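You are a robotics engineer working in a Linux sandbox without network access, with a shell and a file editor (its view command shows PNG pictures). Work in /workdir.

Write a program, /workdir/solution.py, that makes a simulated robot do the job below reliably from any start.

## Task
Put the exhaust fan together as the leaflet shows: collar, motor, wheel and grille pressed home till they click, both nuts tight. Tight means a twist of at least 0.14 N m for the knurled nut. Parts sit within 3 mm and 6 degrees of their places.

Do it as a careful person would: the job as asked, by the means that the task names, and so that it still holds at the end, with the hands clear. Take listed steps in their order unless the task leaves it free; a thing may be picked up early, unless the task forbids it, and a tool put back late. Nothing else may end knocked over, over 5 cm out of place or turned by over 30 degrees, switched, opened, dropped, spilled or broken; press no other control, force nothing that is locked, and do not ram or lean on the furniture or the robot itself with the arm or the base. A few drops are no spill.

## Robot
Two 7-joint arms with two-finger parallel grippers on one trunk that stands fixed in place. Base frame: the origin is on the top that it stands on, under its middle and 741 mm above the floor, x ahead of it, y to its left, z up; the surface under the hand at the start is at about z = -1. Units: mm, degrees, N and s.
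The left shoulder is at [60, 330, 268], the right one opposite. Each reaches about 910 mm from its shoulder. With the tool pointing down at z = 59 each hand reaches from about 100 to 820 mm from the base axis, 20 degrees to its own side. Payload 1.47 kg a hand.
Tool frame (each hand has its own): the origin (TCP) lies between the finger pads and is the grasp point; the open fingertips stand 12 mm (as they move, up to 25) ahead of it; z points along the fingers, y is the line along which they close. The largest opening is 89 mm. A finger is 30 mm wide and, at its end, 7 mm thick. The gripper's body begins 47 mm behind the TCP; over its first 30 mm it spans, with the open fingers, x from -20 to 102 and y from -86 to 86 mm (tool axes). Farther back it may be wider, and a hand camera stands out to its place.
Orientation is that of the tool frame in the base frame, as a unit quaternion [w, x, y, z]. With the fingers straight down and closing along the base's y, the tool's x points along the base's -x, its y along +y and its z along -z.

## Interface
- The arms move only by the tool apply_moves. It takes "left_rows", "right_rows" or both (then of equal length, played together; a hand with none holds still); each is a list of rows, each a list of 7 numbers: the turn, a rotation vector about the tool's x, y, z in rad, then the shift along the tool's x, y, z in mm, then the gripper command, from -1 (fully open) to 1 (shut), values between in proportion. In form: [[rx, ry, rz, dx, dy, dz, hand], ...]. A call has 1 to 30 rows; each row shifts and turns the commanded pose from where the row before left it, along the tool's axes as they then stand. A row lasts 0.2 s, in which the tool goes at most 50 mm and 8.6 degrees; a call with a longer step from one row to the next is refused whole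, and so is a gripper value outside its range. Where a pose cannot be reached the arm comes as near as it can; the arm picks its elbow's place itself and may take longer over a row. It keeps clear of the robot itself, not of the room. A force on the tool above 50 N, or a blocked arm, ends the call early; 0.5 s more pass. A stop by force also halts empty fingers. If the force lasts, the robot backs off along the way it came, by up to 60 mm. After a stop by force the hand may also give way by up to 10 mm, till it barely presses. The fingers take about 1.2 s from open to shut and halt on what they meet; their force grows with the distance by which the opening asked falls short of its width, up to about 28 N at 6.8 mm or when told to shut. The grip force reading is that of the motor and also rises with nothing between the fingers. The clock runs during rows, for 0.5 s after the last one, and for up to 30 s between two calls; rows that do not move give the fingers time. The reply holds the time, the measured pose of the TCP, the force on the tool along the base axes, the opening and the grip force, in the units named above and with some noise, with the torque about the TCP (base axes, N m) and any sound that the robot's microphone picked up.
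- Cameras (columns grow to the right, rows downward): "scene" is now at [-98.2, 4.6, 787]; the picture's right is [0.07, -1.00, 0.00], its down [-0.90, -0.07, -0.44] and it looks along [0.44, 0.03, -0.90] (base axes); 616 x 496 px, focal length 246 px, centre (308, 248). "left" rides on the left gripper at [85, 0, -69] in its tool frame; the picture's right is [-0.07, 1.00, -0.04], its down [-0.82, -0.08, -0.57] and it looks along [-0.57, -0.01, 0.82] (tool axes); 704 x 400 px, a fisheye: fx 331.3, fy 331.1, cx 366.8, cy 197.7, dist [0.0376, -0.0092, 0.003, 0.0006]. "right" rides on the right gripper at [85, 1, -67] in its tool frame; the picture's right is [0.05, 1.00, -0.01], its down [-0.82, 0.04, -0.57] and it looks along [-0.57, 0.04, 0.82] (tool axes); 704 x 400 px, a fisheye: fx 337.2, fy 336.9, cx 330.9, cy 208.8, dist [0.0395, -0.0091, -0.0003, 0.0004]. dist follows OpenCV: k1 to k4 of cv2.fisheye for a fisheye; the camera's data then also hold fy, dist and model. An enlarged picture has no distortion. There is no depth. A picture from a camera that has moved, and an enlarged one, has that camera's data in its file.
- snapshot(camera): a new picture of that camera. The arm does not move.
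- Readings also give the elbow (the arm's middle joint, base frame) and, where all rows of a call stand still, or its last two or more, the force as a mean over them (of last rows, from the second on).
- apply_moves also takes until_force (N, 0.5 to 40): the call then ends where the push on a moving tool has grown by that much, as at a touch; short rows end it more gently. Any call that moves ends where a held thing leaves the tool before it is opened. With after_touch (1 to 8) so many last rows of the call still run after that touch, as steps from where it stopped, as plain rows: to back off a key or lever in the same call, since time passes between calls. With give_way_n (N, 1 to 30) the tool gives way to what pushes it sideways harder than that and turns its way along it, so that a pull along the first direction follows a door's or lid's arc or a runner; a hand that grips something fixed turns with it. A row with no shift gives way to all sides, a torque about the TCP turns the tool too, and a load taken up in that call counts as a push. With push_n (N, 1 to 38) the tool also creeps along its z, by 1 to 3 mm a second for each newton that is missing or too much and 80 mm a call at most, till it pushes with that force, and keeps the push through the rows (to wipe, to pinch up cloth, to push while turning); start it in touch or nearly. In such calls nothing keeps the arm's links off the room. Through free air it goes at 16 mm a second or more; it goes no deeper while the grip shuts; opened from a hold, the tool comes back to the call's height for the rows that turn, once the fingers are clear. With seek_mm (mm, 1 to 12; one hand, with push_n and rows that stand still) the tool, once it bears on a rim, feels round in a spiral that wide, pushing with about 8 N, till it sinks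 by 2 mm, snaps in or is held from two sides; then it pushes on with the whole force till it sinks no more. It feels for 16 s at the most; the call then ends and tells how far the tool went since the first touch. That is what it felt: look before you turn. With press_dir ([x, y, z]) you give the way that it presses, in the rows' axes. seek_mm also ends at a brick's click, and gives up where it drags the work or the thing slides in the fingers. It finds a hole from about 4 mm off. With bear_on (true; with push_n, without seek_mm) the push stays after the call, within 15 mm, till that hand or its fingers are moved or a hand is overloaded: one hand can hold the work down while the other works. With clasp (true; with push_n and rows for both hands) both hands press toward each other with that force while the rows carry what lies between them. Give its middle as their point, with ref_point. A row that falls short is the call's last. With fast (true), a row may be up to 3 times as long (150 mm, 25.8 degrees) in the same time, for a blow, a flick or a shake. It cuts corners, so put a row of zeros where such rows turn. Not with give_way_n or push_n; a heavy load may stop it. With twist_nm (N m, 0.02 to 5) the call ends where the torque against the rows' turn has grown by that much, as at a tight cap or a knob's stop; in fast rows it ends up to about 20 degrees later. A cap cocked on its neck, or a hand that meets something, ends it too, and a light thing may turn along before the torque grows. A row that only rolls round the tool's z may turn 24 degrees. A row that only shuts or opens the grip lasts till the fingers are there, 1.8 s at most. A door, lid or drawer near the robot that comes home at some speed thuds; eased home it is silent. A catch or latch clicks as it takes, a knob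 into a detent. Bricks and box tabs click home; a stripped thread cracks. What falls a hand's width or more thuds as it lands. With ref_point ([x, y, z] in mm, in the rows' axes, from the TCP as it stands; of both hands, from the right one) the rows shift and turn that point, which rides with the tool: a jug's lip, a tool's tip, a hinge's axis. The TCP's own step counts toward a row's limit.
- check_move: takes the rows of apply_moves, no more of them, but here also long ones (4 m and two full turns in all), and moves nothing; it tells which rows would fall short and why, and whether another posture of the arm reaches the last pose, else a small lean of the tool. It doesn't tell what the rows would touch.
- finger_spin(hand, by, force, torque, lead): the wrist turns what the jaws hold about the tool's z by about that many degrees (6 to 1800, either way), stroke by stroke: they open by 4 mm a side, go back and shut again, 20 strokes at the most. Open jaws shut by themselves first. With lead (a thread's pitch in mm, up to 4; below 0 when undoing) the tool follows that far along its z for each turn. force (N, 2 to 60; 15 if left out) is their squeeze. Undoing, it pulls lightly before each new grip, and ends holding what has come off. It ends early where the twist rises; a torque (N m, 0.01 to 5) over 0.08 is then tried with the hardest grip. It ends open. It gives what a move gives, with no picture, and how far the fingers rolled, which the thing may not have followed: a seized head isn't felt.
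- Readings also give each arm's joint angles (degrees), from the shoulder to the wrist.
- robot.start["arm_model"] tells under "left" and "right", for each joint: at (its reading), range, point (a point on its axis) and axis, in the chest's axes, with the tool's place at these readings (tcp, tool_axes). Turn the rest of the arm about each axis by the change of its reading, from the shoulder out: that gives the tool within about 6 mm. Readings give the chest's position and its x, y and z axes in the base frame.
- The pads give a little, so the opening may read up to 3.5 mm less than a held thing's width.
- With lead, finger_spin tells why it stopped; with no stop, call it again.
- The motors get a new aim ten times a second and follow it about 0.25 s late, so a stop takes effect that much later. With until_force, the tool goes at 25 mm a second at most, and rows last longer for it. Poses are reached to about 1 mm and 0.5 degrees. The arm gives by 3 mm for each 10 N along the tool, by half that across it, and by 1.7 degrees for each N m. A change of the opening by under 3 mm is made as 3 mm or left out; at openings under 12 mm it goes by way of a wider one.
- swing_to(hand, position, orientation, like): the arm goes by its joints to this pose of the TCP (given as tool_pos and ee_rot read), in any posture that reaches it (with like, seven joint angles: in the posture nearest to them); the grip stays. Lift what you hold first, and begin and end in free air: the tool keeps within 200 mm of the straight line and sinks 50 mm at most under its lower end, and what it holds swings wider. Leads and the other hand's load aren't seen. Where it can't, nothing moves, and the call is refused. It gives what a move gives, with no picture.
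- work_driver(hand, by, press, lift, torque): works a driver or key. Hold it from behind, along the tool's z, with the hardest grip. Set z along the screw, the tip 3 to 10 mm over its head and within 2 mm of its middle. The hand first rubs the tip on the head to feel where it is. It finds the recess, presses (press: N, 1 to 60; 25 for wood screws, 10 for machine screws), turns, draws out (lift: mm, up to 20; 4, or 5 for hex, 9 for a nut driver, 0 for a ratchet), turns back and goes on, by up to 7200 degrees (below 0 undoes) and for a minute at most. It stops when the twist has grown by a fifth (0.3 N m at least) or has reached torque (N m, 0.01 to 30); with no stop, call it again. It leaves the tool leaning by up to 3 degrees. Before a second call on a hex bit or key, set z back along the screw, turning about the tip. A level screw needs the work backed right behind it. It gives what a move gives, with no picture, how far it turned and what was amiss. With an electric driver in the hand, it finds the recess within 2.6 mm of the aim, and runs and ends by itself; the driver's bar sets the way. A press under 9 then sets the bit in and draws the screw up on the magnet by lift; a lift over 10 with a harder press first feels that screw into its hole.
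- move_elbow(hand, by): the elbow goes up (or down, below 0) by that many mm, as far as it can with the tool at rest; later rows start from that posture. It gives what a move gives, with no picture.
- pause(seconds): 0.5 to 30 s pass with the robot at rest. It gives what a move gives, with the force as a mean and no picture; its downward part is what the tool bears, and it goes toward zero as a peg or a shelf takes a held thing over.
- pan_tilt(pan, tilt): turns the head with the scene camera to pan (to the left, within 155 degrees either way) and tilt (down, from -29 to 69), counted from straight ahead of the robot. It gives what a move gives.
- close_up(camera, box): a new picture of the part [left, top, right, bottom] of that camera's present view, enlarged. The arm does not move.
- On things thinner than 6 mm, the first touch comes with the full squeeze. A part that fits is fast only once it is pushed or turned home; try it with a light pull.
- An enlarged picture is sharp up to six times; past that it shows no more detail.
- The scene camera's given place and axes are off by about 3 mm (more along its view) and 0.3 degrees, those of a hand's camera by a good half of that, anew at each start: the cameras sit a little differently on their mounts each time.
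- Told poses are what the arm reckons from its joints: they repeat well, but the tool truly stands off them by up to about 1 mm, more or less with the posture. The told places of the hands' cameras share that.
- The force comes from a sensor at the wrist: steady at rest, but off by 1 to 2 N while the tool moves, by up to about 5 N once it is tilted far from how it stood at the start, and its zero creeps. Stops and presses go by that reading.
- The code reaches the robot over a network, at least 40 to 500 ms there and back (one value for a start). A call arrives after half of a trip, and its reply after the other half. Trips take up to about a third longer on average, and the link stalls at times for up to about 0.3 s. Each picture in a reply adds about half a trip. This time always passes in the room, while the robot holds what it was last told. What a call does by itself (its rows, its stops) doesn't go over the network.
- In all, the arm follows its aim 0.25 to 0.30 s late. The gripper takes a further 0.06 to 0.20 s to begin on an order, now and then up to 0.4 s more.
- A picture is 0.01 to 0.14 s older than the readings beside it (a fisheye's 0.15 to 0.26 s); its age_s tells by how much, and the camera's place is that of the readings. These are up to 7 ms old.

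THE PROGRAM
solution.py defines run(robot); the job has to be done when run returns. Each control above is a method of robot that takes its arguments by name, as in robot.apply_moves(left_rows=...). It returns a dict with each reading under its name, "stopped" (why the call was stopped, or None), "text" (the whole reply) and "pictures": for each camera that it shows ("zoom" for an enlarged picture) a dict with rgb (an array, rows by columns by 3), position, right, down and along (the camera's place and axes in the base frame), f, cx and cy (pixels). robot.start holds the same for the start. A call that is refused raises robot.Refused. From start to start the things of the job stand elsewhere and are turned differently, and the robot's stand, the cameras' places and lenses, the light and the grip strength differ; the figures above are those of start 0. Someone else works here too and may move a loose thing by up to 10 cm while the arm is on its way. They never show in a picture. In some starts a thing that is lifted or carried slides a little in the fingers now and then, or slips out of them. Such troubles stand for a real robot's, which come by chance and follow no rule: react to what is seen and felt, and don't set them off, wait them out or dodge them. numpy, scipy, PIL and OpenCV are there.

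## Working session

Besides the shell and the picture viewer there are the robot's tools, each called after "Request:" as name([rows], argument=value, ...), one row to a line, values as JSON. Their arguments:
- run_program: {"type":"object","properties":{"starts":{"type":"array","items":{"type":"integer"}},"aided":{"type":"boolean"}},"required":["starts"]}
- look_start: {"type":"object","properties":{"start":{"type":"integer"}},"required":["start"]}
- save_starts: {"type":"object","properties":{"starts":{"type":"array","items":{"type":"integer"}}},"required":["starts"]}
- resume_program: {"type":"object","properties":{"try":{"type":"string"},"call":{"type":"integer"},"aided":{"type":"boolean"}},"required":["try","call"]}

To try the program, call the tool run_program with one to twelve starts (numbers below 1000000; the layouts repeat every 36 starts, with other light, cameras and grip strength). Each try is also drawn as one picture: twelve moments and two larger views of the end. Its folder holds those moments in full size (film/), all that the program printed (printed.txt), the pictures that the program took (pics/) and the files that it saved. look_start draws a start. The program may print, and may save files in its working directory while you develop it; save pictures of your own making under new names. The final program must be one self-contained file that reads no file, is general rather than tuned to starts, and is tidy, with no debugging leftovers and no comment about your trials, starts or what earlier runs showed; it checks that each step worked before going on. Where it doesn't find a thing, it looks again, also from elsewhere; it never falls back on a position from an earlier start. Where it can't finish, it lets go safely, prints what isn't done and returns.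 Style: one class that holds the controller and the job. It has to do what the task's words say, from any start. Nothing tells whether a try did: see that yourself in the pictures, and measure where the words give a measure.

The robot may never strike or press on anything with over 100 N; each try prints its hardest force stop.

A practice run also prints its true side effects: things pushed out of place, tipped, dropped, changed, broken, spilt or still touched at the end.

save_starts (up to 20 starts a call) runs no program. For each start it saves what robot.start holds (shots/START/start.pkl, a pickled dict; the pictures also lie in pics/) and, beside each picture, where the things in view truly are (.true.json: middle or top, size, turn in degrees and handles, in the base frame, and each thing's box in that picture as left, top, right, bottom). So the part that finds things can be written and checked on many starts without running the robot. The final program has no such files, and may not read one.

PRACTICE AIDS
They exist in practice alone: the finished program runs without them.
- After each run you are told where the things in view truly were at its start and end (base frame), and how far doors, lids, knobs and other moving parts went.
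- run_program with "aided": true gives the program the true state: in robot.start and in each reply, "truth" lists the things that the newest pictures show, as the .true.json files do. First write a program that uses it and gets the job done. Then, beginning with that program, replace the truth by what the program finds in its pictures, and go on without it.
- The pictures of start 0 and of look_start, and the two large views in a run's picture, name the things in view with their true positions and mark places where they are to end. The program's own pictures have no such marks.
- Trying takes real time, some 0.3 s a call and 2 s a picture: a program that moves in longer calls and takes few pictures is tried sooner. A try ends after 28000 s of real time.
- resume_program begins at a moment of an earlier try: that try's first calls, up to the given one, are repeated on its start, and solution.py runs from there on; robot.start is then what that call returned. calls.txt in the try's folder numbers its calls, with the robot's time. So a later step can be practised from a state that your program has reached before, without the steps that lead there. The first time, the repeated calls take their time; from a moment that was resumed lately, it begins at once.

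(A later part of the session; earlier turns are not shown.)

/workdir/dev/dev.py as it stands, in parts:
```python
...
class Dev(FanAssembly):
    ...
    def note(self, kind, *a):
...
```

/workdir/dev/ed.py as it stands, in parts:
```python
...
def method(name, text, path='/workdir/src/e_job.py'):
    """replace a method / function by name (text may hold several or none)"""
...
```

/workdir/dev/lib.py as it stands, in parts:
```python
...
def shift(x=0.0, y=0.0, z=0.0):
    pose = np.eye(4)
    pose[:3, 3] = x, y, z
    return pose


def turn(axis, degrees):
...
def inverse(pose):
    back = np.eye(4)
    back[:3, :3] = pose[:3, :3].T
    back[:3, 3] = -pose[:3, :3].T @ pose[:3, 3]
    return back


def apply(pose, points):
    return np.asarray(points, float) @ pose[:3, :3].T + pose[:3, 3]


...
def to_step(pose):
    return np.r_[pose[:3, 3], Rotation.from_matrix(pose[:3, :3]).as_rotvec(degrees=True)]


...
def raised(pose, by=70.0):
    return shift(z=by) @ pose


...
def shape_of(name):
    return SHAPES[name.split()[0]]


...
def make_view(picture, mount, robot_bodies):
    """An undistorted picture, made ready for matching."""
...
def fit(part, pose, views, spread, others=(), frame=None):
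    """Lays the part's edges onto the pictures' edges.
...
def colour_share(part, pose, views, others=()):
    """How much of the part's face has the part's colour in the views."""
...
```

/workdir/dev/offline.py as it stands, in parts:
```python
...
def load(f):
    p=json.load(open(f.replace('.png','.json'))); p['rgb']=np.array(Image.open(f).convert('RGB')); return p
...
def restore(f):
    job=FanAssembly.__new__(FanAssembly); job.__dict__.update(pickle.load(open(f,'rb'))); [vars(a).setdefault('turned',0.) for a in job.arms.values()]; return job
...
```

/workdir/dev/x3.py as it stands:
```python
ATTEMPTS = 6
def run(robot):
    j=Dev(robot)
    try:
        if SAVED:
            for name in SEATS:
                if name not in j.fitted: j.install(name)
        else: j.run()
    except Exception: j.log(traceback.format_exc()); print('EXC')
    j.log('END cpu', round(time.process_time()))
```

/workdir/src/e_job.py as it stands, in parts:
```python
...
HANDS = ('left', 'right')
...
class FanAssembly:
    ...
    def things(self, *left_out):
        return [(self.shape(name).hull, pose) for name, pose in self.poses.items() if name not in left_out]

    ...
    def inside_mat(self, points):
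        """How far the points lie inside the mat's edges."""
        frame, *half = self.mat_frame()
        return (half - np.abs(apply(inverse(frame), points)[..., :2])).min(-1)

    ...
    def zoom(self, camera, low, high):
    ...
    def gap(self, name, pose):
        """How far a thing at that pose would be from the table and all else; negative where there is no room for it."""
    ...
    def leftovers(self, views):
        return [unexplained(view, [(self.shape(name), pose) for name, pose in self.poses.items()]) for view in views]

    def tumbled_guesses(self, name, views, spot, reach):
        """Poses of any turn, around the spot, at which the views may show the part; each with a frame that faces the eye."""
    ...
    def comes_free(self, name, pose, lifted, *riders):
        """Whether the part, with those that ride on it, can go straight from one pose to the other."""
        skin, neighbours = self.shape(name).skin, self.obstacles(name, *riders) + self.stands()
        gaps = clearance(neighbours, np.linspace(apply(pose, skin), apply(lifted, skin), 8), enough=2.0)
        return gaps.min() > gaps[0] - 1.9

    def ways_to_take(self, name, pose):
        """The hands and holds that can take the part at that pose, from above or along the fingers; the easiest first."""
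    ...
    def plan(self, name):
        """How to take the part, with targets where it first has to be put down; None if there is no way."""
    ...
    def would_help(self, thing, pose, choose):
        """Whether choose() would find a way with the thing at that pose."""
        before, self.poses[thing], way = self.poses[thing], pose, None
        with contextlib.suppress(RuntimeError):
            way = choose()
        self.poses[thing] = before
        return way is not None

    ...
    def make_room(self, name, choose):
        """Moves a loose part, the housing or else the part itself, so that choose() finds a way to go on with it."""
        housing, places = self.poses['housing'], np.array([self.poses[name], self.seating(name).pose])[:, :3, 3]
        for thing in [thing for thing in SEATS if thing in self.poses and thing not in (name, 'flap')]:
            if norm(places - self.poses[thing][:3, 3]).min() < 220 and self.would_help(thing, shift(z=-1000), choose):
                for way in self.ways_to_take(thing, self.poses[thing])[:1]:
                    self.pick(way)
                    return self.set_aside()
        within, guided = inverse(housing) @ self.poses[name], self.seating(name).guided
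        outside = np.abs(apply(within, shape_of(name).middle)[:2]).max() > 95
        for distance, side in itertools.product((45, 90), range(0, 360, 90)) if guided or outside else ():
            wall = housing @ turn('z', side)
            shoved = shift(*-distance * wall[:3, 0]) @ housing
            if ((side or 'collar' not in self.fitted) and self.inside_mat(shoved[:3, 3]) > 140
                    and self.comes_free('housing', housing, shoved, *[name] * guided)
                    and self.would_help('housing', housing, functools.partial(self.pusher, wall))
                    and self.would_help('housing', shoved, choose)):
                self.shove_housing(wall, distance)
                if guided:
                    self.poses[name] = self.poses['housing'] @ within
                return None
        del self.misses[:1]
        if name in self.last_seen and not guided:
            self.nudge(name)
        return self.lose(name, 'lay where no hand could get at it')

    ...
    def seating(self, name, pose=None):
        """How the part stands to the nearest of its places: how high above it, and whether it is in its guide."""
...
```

```bash
cd /workdir && ./lg 039_start95 200 | grep -v "cpu" | awk '/nut 2_0|nut2_0/{f=1} f' | grep -v "search nut 2 0\.[0-4]" | head -60; ls runs/039_start95 | grep state
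```

```text
== state 316 nut 2_0
 PLAN nut 2 left 23 (13, np.int64(7)) 2.8 False
 measure nut 2 0.81/1.00 [ 294.64 -297.4 -7.76] d [ 3.3 6.75 -0. -0. 0. -0.01] o052_nut2.jpg
 RAISED in swing_to the nut 2 slipped out of the fingers 737.0 [581.4 -47.5 210.3] stopped (left hand): the held thing left the tool; the commanded pose is now the measured one
 TROUBLE the nut 2 slipped out of the fingers
== state 332 nut 2_1
 search nut 2 0.51/1.00 [534.1 -71.85 3.52] d
 search nut 2 0.77/1.00 [544.92 -59.38 2.63] d
 TROUBLE no hand reaches the place
== state 355 nut 2_2
 TROUBLE no hand reaches the place
== state 362 nut 2_3
 TROUBLE no hand reaches the place
== state 368 nut 2_4
 TROUBLE no hand reaches the place
== state 374 nut 2_5
 TROUBLE no hand reaches the place
state_008_collar_0.pkl
state_060_collar_1.pkl
state_085_flap_0.pkl
state_120_motor_0.pkl
state_167_wheel_0.pkl
state_215_plate_0.pkl
state_231_plate_1.pkl
state_265_nut1_0.pkl
state_316_nut2_0.pkl
state_332_nut2_1.pkl
state_355_nut2_2.pkl
state_362_nut2_3.pkl
state_368_nut2_4.pkl
state_374_nut2_5.pkl
```

```bash
cd /workdir && cp -r src v/src_ctx8a
python3 - <<'E'
from dev.ed import *
method('match_closely','''
    def match_closely(self, name, views, spot):
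        """The best match for a part that may lie anyhow around the spot, in a hand's views from two sides."""
        part, others, best, rest = shape_of(name), self.things(), SimpleNamespace(merit=0.0), self.leftovers(views)
        seated = [(raised(self.seating(name, self.last_seen[name]).pose, 2), None)] if name in self.last_seen else []
        for pose, frame in itertools.chain(seated, itertools.islice(self.tumbled_guesses(name, rest, spot, 230), 120)):
            found = fit(part, pose, rest, (3, 3, 12, 7, 7, 5), others, frame)
            if found.score > 0.3:
                again = fit(part, found.pose, views if self.seating(name, found.pose).guided else rest, (2, 2, 4, 6, 6, 4), others)
                found = max(found, again, key=lambda entry: entry.score)
            if -5 < self.gap(name, found.pose) < 9:
                self.note('search', name, found)
                found.merit = found.score * min(1, 0.5 + found.seen, 0.25 + colour_share(part, found.pose, views, others))
                best = max(best, found, key=merit)
            if best.merit > 0.72:
                break
        return best
''')
E
cat > dev/t17.py <<'E'
from dev.offline import *
job=restore('runs/039_start94/state_211_plate_1.pkl')
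job.note=lambda *a: print(a[1],round(a[2].score,2),round(a[2].seen,2),a[2].pose[:3,3])
import os
print([f for f in sorted(os.listdir('runs/039_start94/pics')) if f.endswith('png') and '225'<f<'242'])
for hand in HANDS:
  views=[make_view(load(f'runs/039_start94/pics/{n}_zoom.png'),job.trims[hand],[]) for n in sys.argv[1:]]
  print(views[0].pose[:3,3], hand)
  b=job.match_closely('plate',views,np.array([367,124,30.])); print(b.merit)
E
python3 -m dev.t17 228 231 | cut -c1-200 | head -20
```

```text
['225_zoom.png', '226_zoom.png', '227_zoom.png', '231_zoom.png', '239_zoom.png', '241_zoom.png']Traceback (most recent call last):
  File "<frozen runpy>", line 203, in _run_module_as_main
  File "<frozen runpy>", line 88, in _run_code
  File "/workdir/dev/t17.py", line 7, in <module>
    views=[make_view(load(f'runs/039_start94/pics/{n}_zoom.png'),job.trims[hand],[]) for n in sys.argv[1:]]
                     ~~~~^^^^^^^^^^^^^^^^^^^^^^^^^^^^^^^^^^^^^^^
  File "/workdir/dev/offline.py", line 9, in load
    p=json.load(open(f.replace('.png','.json'))); p['rgb']=np.array(Image.open(f).convert('RGB')); return p
                ~~~~^^^^^^^^^^^^^^^^^^^^^^^^^^^
FileNotFoundError: [Errno 2] No such file or directory: 'runs/039_start94/pics/228_zoom.json'
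```

View /workdir/runs/039_start95/film.png

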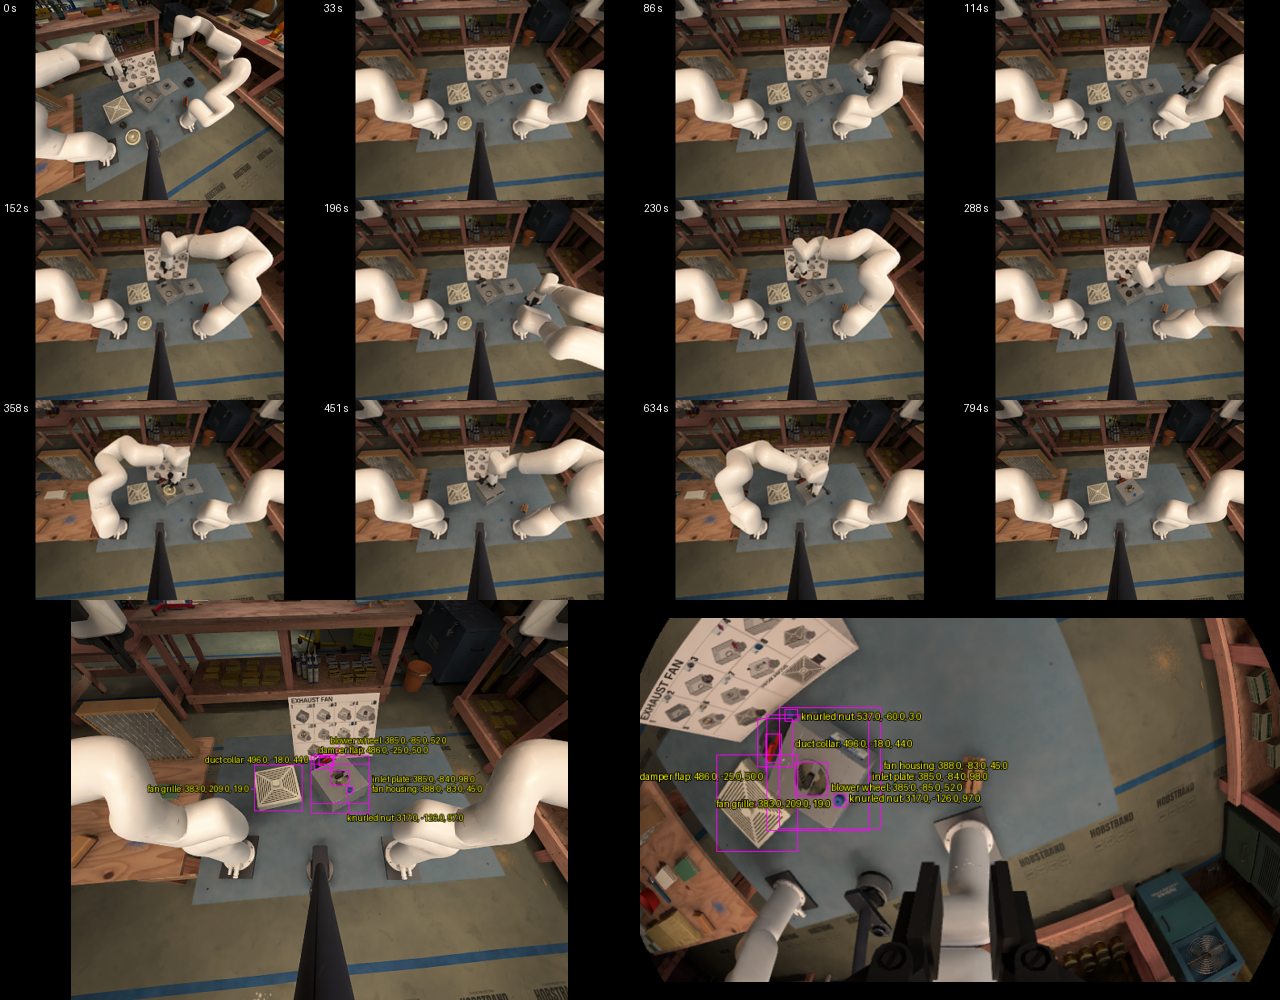

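```bash
cd /workdir && sed -i 's/^import os/import os/' dev/t17.py && python3 - <<'E'
import json,glob
for f in sorted(glob.glob('/workdir/runs/039_start94/pics/*zoom.json')):
    n=int(f.split('/')[-1][:3])
    if 125<n<175: print(n,[round(x) for x in json.load(open(f))['position']],end='; ')
E
cat > dev/t18.py <<'E'
from dev.offline import *
job=restore('runs/039_start95/state_355_nut2_2.pkl')
name='nut 2'; H=job.poses['housing']
print(to_step(inverse(H)@job.poses[name]), apply(inverse(H)@job.poses[name],shape_of(name).middle), to_step(H), to_step(job.poses['leaflet']))
print({k:v[:3,3] for k,v in job.poses.items()})
print(len(job.ways_to_take(name,job.poses[name])))
for distance, side in itertools.product((45, 90), range(0, 360, 90)):
    wall = H @ turn('z', side)
    shoved = shift(*-distance * wall[:3, 0]) @ H
    print(distance,side,job.inside_mat(shoved[:3, 3]),job.comes_free('housing', H, shoved),job.would_help('housing', H, functools.partial(job.pusher, wall)),job.would_help('housing', shoved, lambda: job.plan(name)))
E
python3 -m dev.t18; cat src/b_parts.py | sed -n 1,170p
```

```text
128 [777, 162, 218]; 135 [390, 63, 270]; 137 [390, 63, 270]; 141 [389, 65, 174]; 149 [387, 65, 230]; 151 [387, 65, 230]; 155 [397, 39, 226]; 165 [394, 40, 218]; 167 [394, 40, 218]; 169 [-96, 0, 789]; 170 [-96, 0, 789]; 171 [-96, 0, 789]; 172 [-96, 0, 789]; 173 [-96, 0, 789]; 174 [-96, 0, 789]; [ 150.3   -60.41   10.44 -105.13   -6.01   99.63] [142.39 -57.31  10.78] [384.91 -84.58  -7.76  -0.02   0.02  30.85] [579.13 -78.99   0.48  47.46 -44.01 -77.13]
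{'housing': array([384.91, -84.58,  -7.76]), 'grille': array([393.16, 205.9 ,  -7.36]), 'leaflet': array([579.13, -78.99,   0.48]), 'block': array([ 229.87, -402.38,   -7.76]), 'nut 2': array([544.92, -59.38,   2.63])}
0
45 0 411.7060849730702 True True False
45 90 380.96831984762537 False True False
45 180 360.3373243932329 False True False
45 270 420.53999476784986 True True False
90 0 371.28925205856547 True True True
90 90 361.1824823875131 False True False
90 180 319.9204914787282 False True False
90 270 412.5512429673504 False True True


# ---------------------------------------------------------------- the things of the job

def skin_points(solids, spacing):
    """Points all over the outside of the solids."""
    clouds = []
    for s in solids:
        ticks = [np.linspace(a, b, int(np.ceil((b - a) / spacing)) + 1) for a, b in zip(s.low, s.high)]
        grid = np.stack(np.meshgrid(*ticks), -1).reshape(-1, 3)
        grid = grid[((grid == s.low) | (grid == s.high)).any(1)]
        if s.axis is not None:
            radial = grid[:, s.across] - s.at
            grid[:, s.across] = s.at + radial * s.outer / np.maximum(norm(radial), s.outer)[:, None]
        clouds.append(grid)
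    return np.concatenate(clouds)


def shape(solids, spacing, repeat=360, rests=(), marks=(), hull=None, light=(-9, 9), warmth=(-9, 9), warmest=-9):
    """What a thing looks like and how it can lie.

    repeat is the turn about z after which it looks the same (0: round), rests are its other ways of
    lying, hull is the room it takes, light and warmth bound its log brightness and log red-to-blue
    ratio against the mat, and some spot of it reaches the warmth warmest.
    """
    hull = hull or solids
    skin = skin_points(hull, 6 * spacing)
    standing = []
    for rest in (np.eye(4), *rests):
        low, high = apply(rest, skin).min(0), apply(rest, skin).max(0)
        standing.append(shift(*-(low + high)[:2] / 2, -low[2]) @ rest)
    points, along = creases([*solids, *marks], spacing)
    middle = (skin.min(0) + skin.max(0)) / 2
    return SimpleNamespace(solids=solids, hull=hull, skin=skin, points=points, along=along, spacing=spacing,
                           repeat=repeat, rests=standing, middle=middle, radius=norm(skin - middle).max(),
                           light=light, warmth=warmth, warmest=warmest)


SIDES = (-1, 1)
STUD = 79.0
SHAPES = {
    'housing': shape(
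        [box(95, 95, (0, 3)), box((-95, -92), 95, (0, 95)), box((92, 95), 32, (0, 12)), box((92, 95), 32, (72, 95)),
         box((95, 103.5), 49, (0, 2.5)), tube(30.7, (3, 13), 27.3)]
        + [solid for s in SIDES for solid in (
            box(92, (92 * s, 95 * s), (0, 95)), box((92, 95), (32 * s, 95 * s), (0, 95)),
            box((95, 103.5), (45.7 * s, 49.1 * s), (0, 59)), box((100.2, 103.5), (40.5 * s, 45.7 * s), (0, 59)),
            box((68.2 * s, 92 * s), 12.9, (92, 95)), tube(3, (95, 106.5), at=(STUD * s, 0)))],
        3.0, light=(-1.0, 1.2), warmth=(0.0, 0.8)),
    'collar': shape(
        [box((0, 19.6), 38.9, (0, 78)), box((24.4, 46), 38.9, (0, 78)), box((19.6, 24.4), 34.8, (0, 4)),
         box((38.2, 45.8), 17.9, (78, 99.7)), tube(37.9, (46, 68), 34.3, at=(0, 39), axis=0)]
        + [solid for s in SIDES for solid in (
            box((19.6, 24.4), (34.8 * s, 38.9 * s), (0, 78)), box((0, 3.8), (38.9 * s, 45 * s), (0, 78)))],
        1.5, rests=[turn('y', -90), turn('y', 90), turn('y', -150)] + [turn('y', 6) @ turn('x', 90 * s) for s in SIDES],
        hull=[box((0, 46), 39, (0, 4)), box((0, 46), 39, (74, 78)), box((42, 46), 39, (0, 78)),
              box((38.2, 45.8), 17.9, (78, 99.7)), tube(37.9, (46, 68), 34.3, at=(0, 39), axis=0)]
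        + [solid for s in SIDES for solid in (
            box((0, 46), (35 * s, 39 * s), (0, 78)), box((0, 3.8), (39 * s, 45 * s), (0, 78)))],
        light=(-3, -0.1), warmth=(-0.1, 0.7)),
    'flap': shape(
        [box(1.5, 34, (0, 66)), box(4.8, 37.8, (66.2, 69.8)), box(3.8, 15.8, (69.8, 87.8))],
        1.5, 180, rests=[turn('y', 87)], marks=[box(1.5, (34 * s, 34 * s), (0, 0)) for s in SIDES] * 10, warmth=(0.6, 9)),
    'block': shape(
        [box(24.8, 39.8, (0, 8))] + [box((2.3 * s, 14 * s), 39.8, (8, 35.6)) for s in SIDES],
        2.0, 180, warmth=(0.4, 9)),
    'motor': shape(
        [tube(26.5, (0, 29)), tube(7, (30, 34)), tube(4, (34, 54.5))],
        1.0, 0, rests=[turn('y', 90), turn('y', 131)],
        marks=[tube(radius, (z, z)) for radius, z in ((26.8, 13.6), (26.8, 23.7), (25.6, 30), (2.5, 56))],
        light=(-2.5, 0.5), warmth=(0.05, 2.5), warmest=0.65),
    'wheel': shape(
        [tube(56, (0, 2)), tube(56, (37, 40), 47), tube(12, (2, 45.5))],
        2.0, 0, rests=[turn('y', 90), turn('y', 172)], hull=[tube(56, (0, 2)), tube(56, (0, 40), 45), tube(12, (2, 46))],
        light=(-0.7, 1.5), warmth=(0.15, 1.2)),
    'plate': shape(
        [box(95, 95, (0, 2)), tube(45.8, (2, 7), 41.6), box(8, 44, (2, 7)), box(6.7, 19.7, (7, 22.4))],
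        2.5, 180, marks=[tube(3.85, (2, 2), at=(STUD * s, 0)) for s in SIDES],
        light=(-0.4, 1.5), warmth=(0.03, 0.8)),
    'nut': shape(
        [tube(11.5, (0, 17), 4.0)],
        0.8, 0, rests=[turn('y', 90), turn('y', 180)], marks=[tube(3.3, (z, z)) for z in (1, 16)], warmth=(-9, -0.22)),
    'grille': shape(
        [box(99.8, 99.8, (0, 38)), tube(18, (38, 55))],
        3.0, 90, marks=[louvre for s in SIDES for c in range(32, 87, 9) for louvre in (
            box((c * s - 2, c * s + 2), c - 7, (38, 38)), box(c - 7, (c * s - 2, c * s + 2), (38, 38)))],
        light=(-0.2, 1.8), warmth=(0.03, 0.9)),
    'leaflet': shape(
        [box(210, (0, 297), (-4, 0))],
        6.0, rests=[turn('x', 60)],
        marks=[box(202, (v, v), (0, 0)) for v in (8, 95, 181, 268)] + [box(0, (8, 268), (0, 0))]
        + [box((101 * s, 101 * s), (95, 268), (0, 0)) for s in SIDES],
        light=(0.15, 1.8), warmth=(0.03, 0.9)),
}
LEAFLET_STAND = [box(212, (-2, 196), (0, 8))] + [box(212, (25 * i, 160), (0, 44 * i)) for i in range(1, 7)]
# Turns after which a thing looks nearly the same.
LOOKALIKES = {'housing': [turn('z', angle) for angle in (90, 180, 270)],
              'collar': [shift(z=39) @ turn('x', angle) @ shift(z=-39) for angle in (90, 180, 270)]}


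def shape_of(name):
    return SHAPES[name.split()[0]]


@functools.cache
def assembly(fitted):
    """The housing with the parts that are in it, each given as (name, place)."""
    housing = SHAPES['housing']
    added = [moved(solid, np.array(place)) for name, place in fitted for solid in shape_of(name).solids]
    hull = housing.solids + added + [box(95, 95, (0, 97))] * ('plate' in dict(fitted))
    return shape(housing.solids + added, housing.spacing, hull=hull, light=housing.light, warmth=housing.warmth)


def likenesses(part, step):
    """The turns that leave a part looking the same."""
    return np.array([turn('z', angle) for angle in range(0, 360, part.repeat or step)])


def seat(places, entry, loose, clear, top, clicks=False):
    """Where a part goes in the housing.

    Counted up from its place, it enters its guide at entry, comes to rest by itself at loose and may pass
    sideways at clear. top is its spot to press on.
    """
    return SimpleNamespace(places=places, entry=entry, loose=loose, clear=clear, top=top, clicks=clicks)


NUT_SEAT = seat([(STUD * s, 0, 97) for s in SIDES], 10, 6, 40, (0, 0, 17))
SEATS = {
    'collar': seat([(95.7, 0, 2.5)], 57.5, 3, 115, (18.7, 0, 78), clicks=True),
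    'flap': seat([(117.7, 0, 14.3)], 66, 0, 105, (0, 0, 88)),
    'motor': seat([(0, 0, 3.3)], 10, 2, 120, (0, 0, 56), clicks=True),
    'wheel': seat([(0, 0, 38)], 21, 2, 85, (0, 0, 46), clicks=True),
    'plate': seat([(0, 0, 95)], 12, 0, 35, (0, 0, 23)),
    'nut 1': NUT_SEAT,
    'nut 2': NUT_SEAT,
    'grille': seat([(0, 0, 89.5)], 7.5, 1.5, 50, (0, 0, 56), clicks=True),
}


def handle(point, width, cost=0.0, axis='z', angles=(0,)):
    """A place to grip: the jaws close through the point, along the part's y turned by one of the angles.

    The less firmly it holds the part, the higher its cost.
    """
    return SimpleNamespace(frames=[shift(*point) @ turn(axis, angle) for angle in angles], width=width, cost=cost)


HANDLES = {
    'collar': [handle((42, 0, 93), 7.6, angles=(90, 270)), handle((31, 0, 56), 77.8, 0.5, angles=(0, 180)),
               handle((26, 0, 22), 77.8, 1, angles=(0, 180)), handle((60, 0, 39), 75.8, 1.5, 'x', (45, 135, 225, 315))]
    + [handle((14, 24 * s, 39), 78, 1.5, 'x', (90, 270)) for s in SIDES]
    + [handle((7, 0, 39 + 37 * s), 4, 9, 'x', (90, 270)) for s in SIDES]
    + [handle((2, 40 * s, z), 10, 9, angles=(0, 180)) for s in SIDES for z in (25, 53)]
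    + [handle(apply(shift(z=39) @ turn('x', angle), (61, 35.5, 0)), 5, 9, 'x', (angle, angle + 180))
       for angle in range(0, 360, 90)],
    'flap': [handle((0, 0, 81), 7.6, angles=(90,)), handle((0, 0, 80), 31.6, 1), handle((0, 0, 68), 75.6, 2)],
    'motor': [handle((0, 0, 48), 8), handle((0, 0, 20), 53, 0.5)],
    'wheel': [handle((0, 0, 38), 24)],
    'plate': [handle((0, 0, 17.5), 13.4, angles=(90,)), handle((0, 0, 17.5), 39.4, 4)],
    'nut': [handle((0, 0, 11), 23), handle((0, 0, 12.5), 23, 0.5), handle((0, 0, 4.5), 23, 1)],
    'grille': [handle((0, 0, 48.5), 36, angles=range(0, 90, 15))],
}
```

```bash
cd /workdir && python3 - <<'E'
from dev.ed import *
sub(J,'''            if ((side or 'collar' not in self.fitted) and self.inside_mat(shoved[:3, 3]) > 140
                    and self.comes_free('housing', housing, shoved, *[name] * guided)
''','''            if (self.inside_mat(shoved[:3, 3]) > 140 and self.comes_free('housing', housing, shoved, *[name] * guided)
''')
import json,glob
for f in sorted(glob.glob('/workdir/runs/039_start94/pics/*zoom.json')):
    n=int(f.split('/')[-1][:3])
    if 174<n<200: print(n,[round(x) for x in json.load(open(f))['position']],end='; ')
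E
grep -n "^23[0-5] " runs/039_start94/log.txt | cut -c1-150
```

```text
179 [860, 75, 215]; 185 [381, 90, 268]; 188 [381, 90, 268]; 191 [382, 90, 219]; 190:230 324.6 swing l [427.5,104.3,331.5] q[30,-9,2,110,0,79,61] dq2 w0.0/22.5  
191:233 327.7 swing l [427.5,213.4,331.7] q[17,-18,0,118,0,80,47] dq0 w0.0/23.5  
```

```bash
cd /workdir && python3 - <<'E'
import json,glob
for f in sorted(glob.glob('/workdir/runs/039_start94/pics/*zoom.json')):
    n=int(f.split('/')[-1][:3])
    if 200<n<300: print(n,[round(x) for x in json.load(open(f))['position']],end='; ')
E
```

```text
202 [382, 91, 262]; 206 [397, 39, 249]; 217 [392, 41, 233]; 220 [392, 42, 233]; 222 [-96, 0, 789]; 223 [-96, 0, 789]; 224 [-96, 0, 789]; 225 [-96, 0, 789]; 226 [-96, 0, 789]; 227 [-96, 0, 789]; 231 [363, -151, 165]; 239 [451, 145, 226]; 241 [-96, 0, 789]; 247 [-96, 0, 789]; 248 [-96, 0, 789]; 249 [-96, 0, 789]; 250 [-96, 0, 789]; 251 [-96, 0, 789]; 252 [-96, 0, 789]; 254 [463, 482, 631]; 256 [461, -479, 630]; 257 [-96, 0, 789]; 258 [-96, 0, 789]; 259 [-96, 0, 789]; 260 [-96, 0, 789]; 261 [-96, 0, 789]; 262 [-96, 0, 789]; 265 [504, 154, 402]; 269 [504, 262, 403]; 273 [631, 251, 403]; 276 [630, 361, 402]; 282 [217, -210, 401]; 285 [216, -100, 401]; 289 [78, -213, 402]; 292 [55, -181, 402]; 296 [579, -401, 401]; 299 [458, -362, 301]; 
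```

```bash
cd /workdir && cat > dev/t17.py <<'E'
from dev.offline import *
job=restore('runs/039_start94/state_211_plate_1.pkl')
job.note=lambda *a: print(a[1],round(a[2].score,2),round(a[2].seen,2),a[2].pose[:3,3])
views=[make_view(load(f'runs/039_start94/pics/{n}_zoom.png'),job.trims['left'],[]) for n in sys.argv[1:]]
b=job.match_closely('plate',views,np.array([367,124,30.])); print(b.merit)
E
python3 -m dev.t17 265 269 | cut -c1-200 | head -20;  ./lg 039_start50 170 | grep -v "search\|cpu" | head -60
```

```text
plate 0.81 1.0 [367.65 125.74  86.57]
0.8115661428152638
 trim 0.8724802802725603 [-0.47 0.28 0.99 -0.01 -0. 0.01]
 trim 0.8564202415082428 [ 1.12 0.41 0.99 -0.04 -0. 0.04]
== state 8 collar_0
 measure housing 0.76/0.97 [-310.21 86.44 -3.15] d [-5.1 -6.85 1.88 -0.06 0. 0.05] o001_housing.jpg
 PLAN collar left 77.8 (33, np.int64(0)) 11.7 True
 measure collar 0.73/1.00 [ 40.06 444.28 -3.17] d [-0.02 -7.06 6.24 -0.01 0. -0.01] o002_collar.jpg
37 92.6 apply l [-14.9,459.3,45.7] F[1.4,0.9,-0.2] w88.8/0.0 uf6 left hand out of reach, approached as far as the arm can: row 4 (row 4: the arm would meet the robot's bo
 TROUBLE the fingers did not get to the collar
== state 38 collar_1
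 PLAN collar left 77.8 (33, np.int64(0)) 12.0 True
 measure collar 0.74/1.00 [ 40.33 444.48 -3.15] d [ 0.02 0.27 -0.21 0.04 -0. -0.02] o003_collar.jpg
 load collar 0.73/0.93 [ 74.2 660.61 45.53] d [ 0.17 -0.22 -1.53 -0.03 0.41 0.18] o004_collar.jpg
64 163.1 apply l [41.4,660.5,55.1] F[3.0,0.8,-0.1] w78.0/26.7 uf3 TOUCH
 PLAN collar left 77.8 (28, np.int64(0)) 7.4 False
 measure collar 0.73/1.00 [ 74.84 660.24 -3.22] d [-0.84 -0.24 -0.07 0. -0.06 -0.24] o005_collar.jpg
 load collar 0.67/0.90 [-211.33 62.98 109.95] d [ 2.42 0.19 -4.68 0.07 -1.81 -0.03] o006_collar.jpg
 measure housing 0.71/0.62 [-310.38 87.05 -2.96] d [-0.32 0.55 0.19 -0. 0.04 -0.09] o007_housing.jpg
 load collar 0.49/0.85 [-213.26 61.75 70.94] d [ 0.49 0.27 -0.41 0.04 -0.56 0. ] o008_collar.jpg
86 217.0 apply l [-188.3,55.8,76.0] F[0.4,0.0,-1.1] w78.0/27.5 {'until_force': 3.5}
 left [ 0.23 -0.53 14.49 -0.16 -0.04 -0.15]
 measure housing 0.78/0.61 [-310.79 87.07 -2.86] d [-0.4 -0.08 0.09 -0. 0.04 -0.14] o009_housing.jpg
 measure collar 0.80/0.57 [-217.85 63.88 0.96] d [ -0.55 0.5 -13.05 0.15 -0.6 0.32] o010_collar.jpg
 measure housing 0.80/0.72 [-310.69 86.38 -2.96] d [ 0.27 -0.64 -0.1 -0.02 -0.02 0.13] o011_housing.jpg
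104 261.4 apply l [-198.0,58.0,103.6] F[0.3,-0.8,1.6] w0.0/20.7 uf5 TOUCH
105 263.6 apply l [-198.1,57.8,103.4] F[1.12,0.08,7.37] w0.0/20.9 {'push_n': 8, 'give_way_n': 2}
106 265.8 apply l [-198.0,57.7,103.3] F[1.85,1.23,12.01] w0.0/20.7 {'push_n': 13, 'give_way_n': 2}
107 267.9 apply l [-198.0,57.6,102.8] F[1.68,1.21,17.04] w0.0/19.8 {'push_n': 18, 'give_way_n': 2}
108 270.1 apply l [-197.7,58.0,101.9] F[1.44,1.56,22.32] w0.0/19.8 {'push_n': 24, 'give_way_n': 2} heard: snap
 measure housing 0.78/0.69 [-310.75 86.3 -3.07] d [-0.04 -0.09 -0.11 -0.02 -0.03 -0.02] o012_housing.jpg
 measure collar 0.73/0.84 [-218.2 62.95 0.29] d [-0.29 -0.31 0.73 -0.27 0.14 0.17] o013_collar.jpg
 REL collar 0.1 [-0.25 -0.18 0.86 -0.25 0.17 0.19]
== state 113 flap_0
 PLAN flap left 31.6 (24, np.int64(0)) 5.0 False
 measure flap 0.66/0.80 [-116.24 548.04 4.93] d [ 4.98 -7.35 0. -0.01 -0.01 0.53] o014_flap.jpg
 TROUBLE the flap cannot be fitted as it is held
== state 133 flap_1
 TROUBLE the flap cannot be fitted as it is held
 load flap 0.74/0.81 [-300.5 320.69 47.05] d [ 0.79 0.41 0.33 0.17 -1.43 -0.05] o015_flap.jpg
143 332.4 apply l [-302.0,319.9,93.9] F[0.4,-0.1,1.0] w32.1/28.1 uf3 TOUCH
== state 145 flap_2
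 measure housing 0.78/0.94 [-310.81 86.19 -3.08] d [ 6.32 0.55 0. -0.02 -0.02 -0.02] o016_housing.jpg
 PLAN flap left 31.6 (30, np.int64(4)) 16.2 True
 measure flap 0.82/0.99 [-297.15 319.44 -1.59] d [-0.22 -1.23 -4.29 -0.17 -0.01 0.01] o017_flap.jpg
 RAISED in pause the flap slipped out of the fingers 397.1 [-261.1 356.7 74.8] None
 TROUBLE the flap is not in hand
172 398.0 apply l [-260.9,356.6,75.9] F[0.2,-0.3,0.2] w0.0/22.2 uf15 the held thing left the tool
== state 172 flap_3
 PLAN flap left 31.6 (30, np.int64(4)) 15.2 True
 measure flap 0.80/0.98 [-186.59 383.46 -1.59] d [-0.31 -1.47 -5.93 -0.35 -0.01 0.02] o018_flap.jpg
 load flap 0.67/0.50 [-299.55 275.69 46.67] d [ 1.67 -0.22 -1.44 -0.02 -0.25 -0.03] o019_flap.jpg
195 463.8 apply l [-300.4,368.8,25.7] F[-0.1,-0.2,1.0] w32.1/27.7 uf3 TOUCH
 PLAN flap left 31.6 (21, np.int64(3)) 13.3 False
 measure flap 0.82/0.97 [-300.11 277.68 -1.59] d [ 0.08 0.11 1.58 -0.02 0. 0. ] o020_flap.jpg
 load flap 0.75/0.73 [-196.65 58.23 116.48] d [ 0.42 -0.29 0.03 -0.18 -0.57 -0.01] o021_flap.jpg
 measure housing 0.79/0.50 [-310.49 87.23 -3.25] d [ 0.06 1.09 -0.17 0. -0. -0.29] o022_housing.jpg
 load flap 0.76/0.74 [-196.46 57.5 90.68] d [-0.02 -0.16 -0.23 -0.1 -0.52 -0.03] o023_flap.jpg
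216 516.8 apply l [-219.2,64.3,124.7] F[1.8,0.6,-0.5] w32.1/27.1 {'until_force': 3.5}
 left [-0.46 0.38 26.45 0.21 0.3 -0.26]
 measure housing 0.79/0.44 [-310.56 87.16 -3.32] d [-0.05 -0.08 -0.07 0. 0. 0. ] o024_housing.jpg
 measure flap 0.69/0.65 [-196.38 58.11 11.93] d [ 0.66 -0.44 -25.57 -0.1 -0.34 0.25] o025_flap.jpg
```

```bash
cd /workdir && ./build.sh dev/x3.py && wc solution.py && cat build.sh dev/strip.py
```

```text
  2120  13080 111752 solution.py
#!/bin/bash
# build.sh            -> final;  build.sh tail.py [state.pkl] -> dev
cd /workdir
if [ -z "$1" ]; then cat src/[a-f]_*.py | python3 dev/strip.py > solution.py; exit; fi
cat src/[a-e]_*.py dev/dev.py > solution.py
if [ -n "$2" ]; then echo "SAVED = '$(base64 -w0 $2)'" >> solution.py; fi
cat $1 >> solution.py
python3 -m py_compile solution.py
import sys,re
s=sys.stdin.read()
s=re.sub(r"    def (note|dump)\(self[^\n]*\n        pass\n\n","",s)
s=''.join(l for l in s.splitlines(True) if not re.match(r'\s*self\.(note|dump)\(',l))
compile(s,'solution.py','exec')
sys.stdout.write(s)
```

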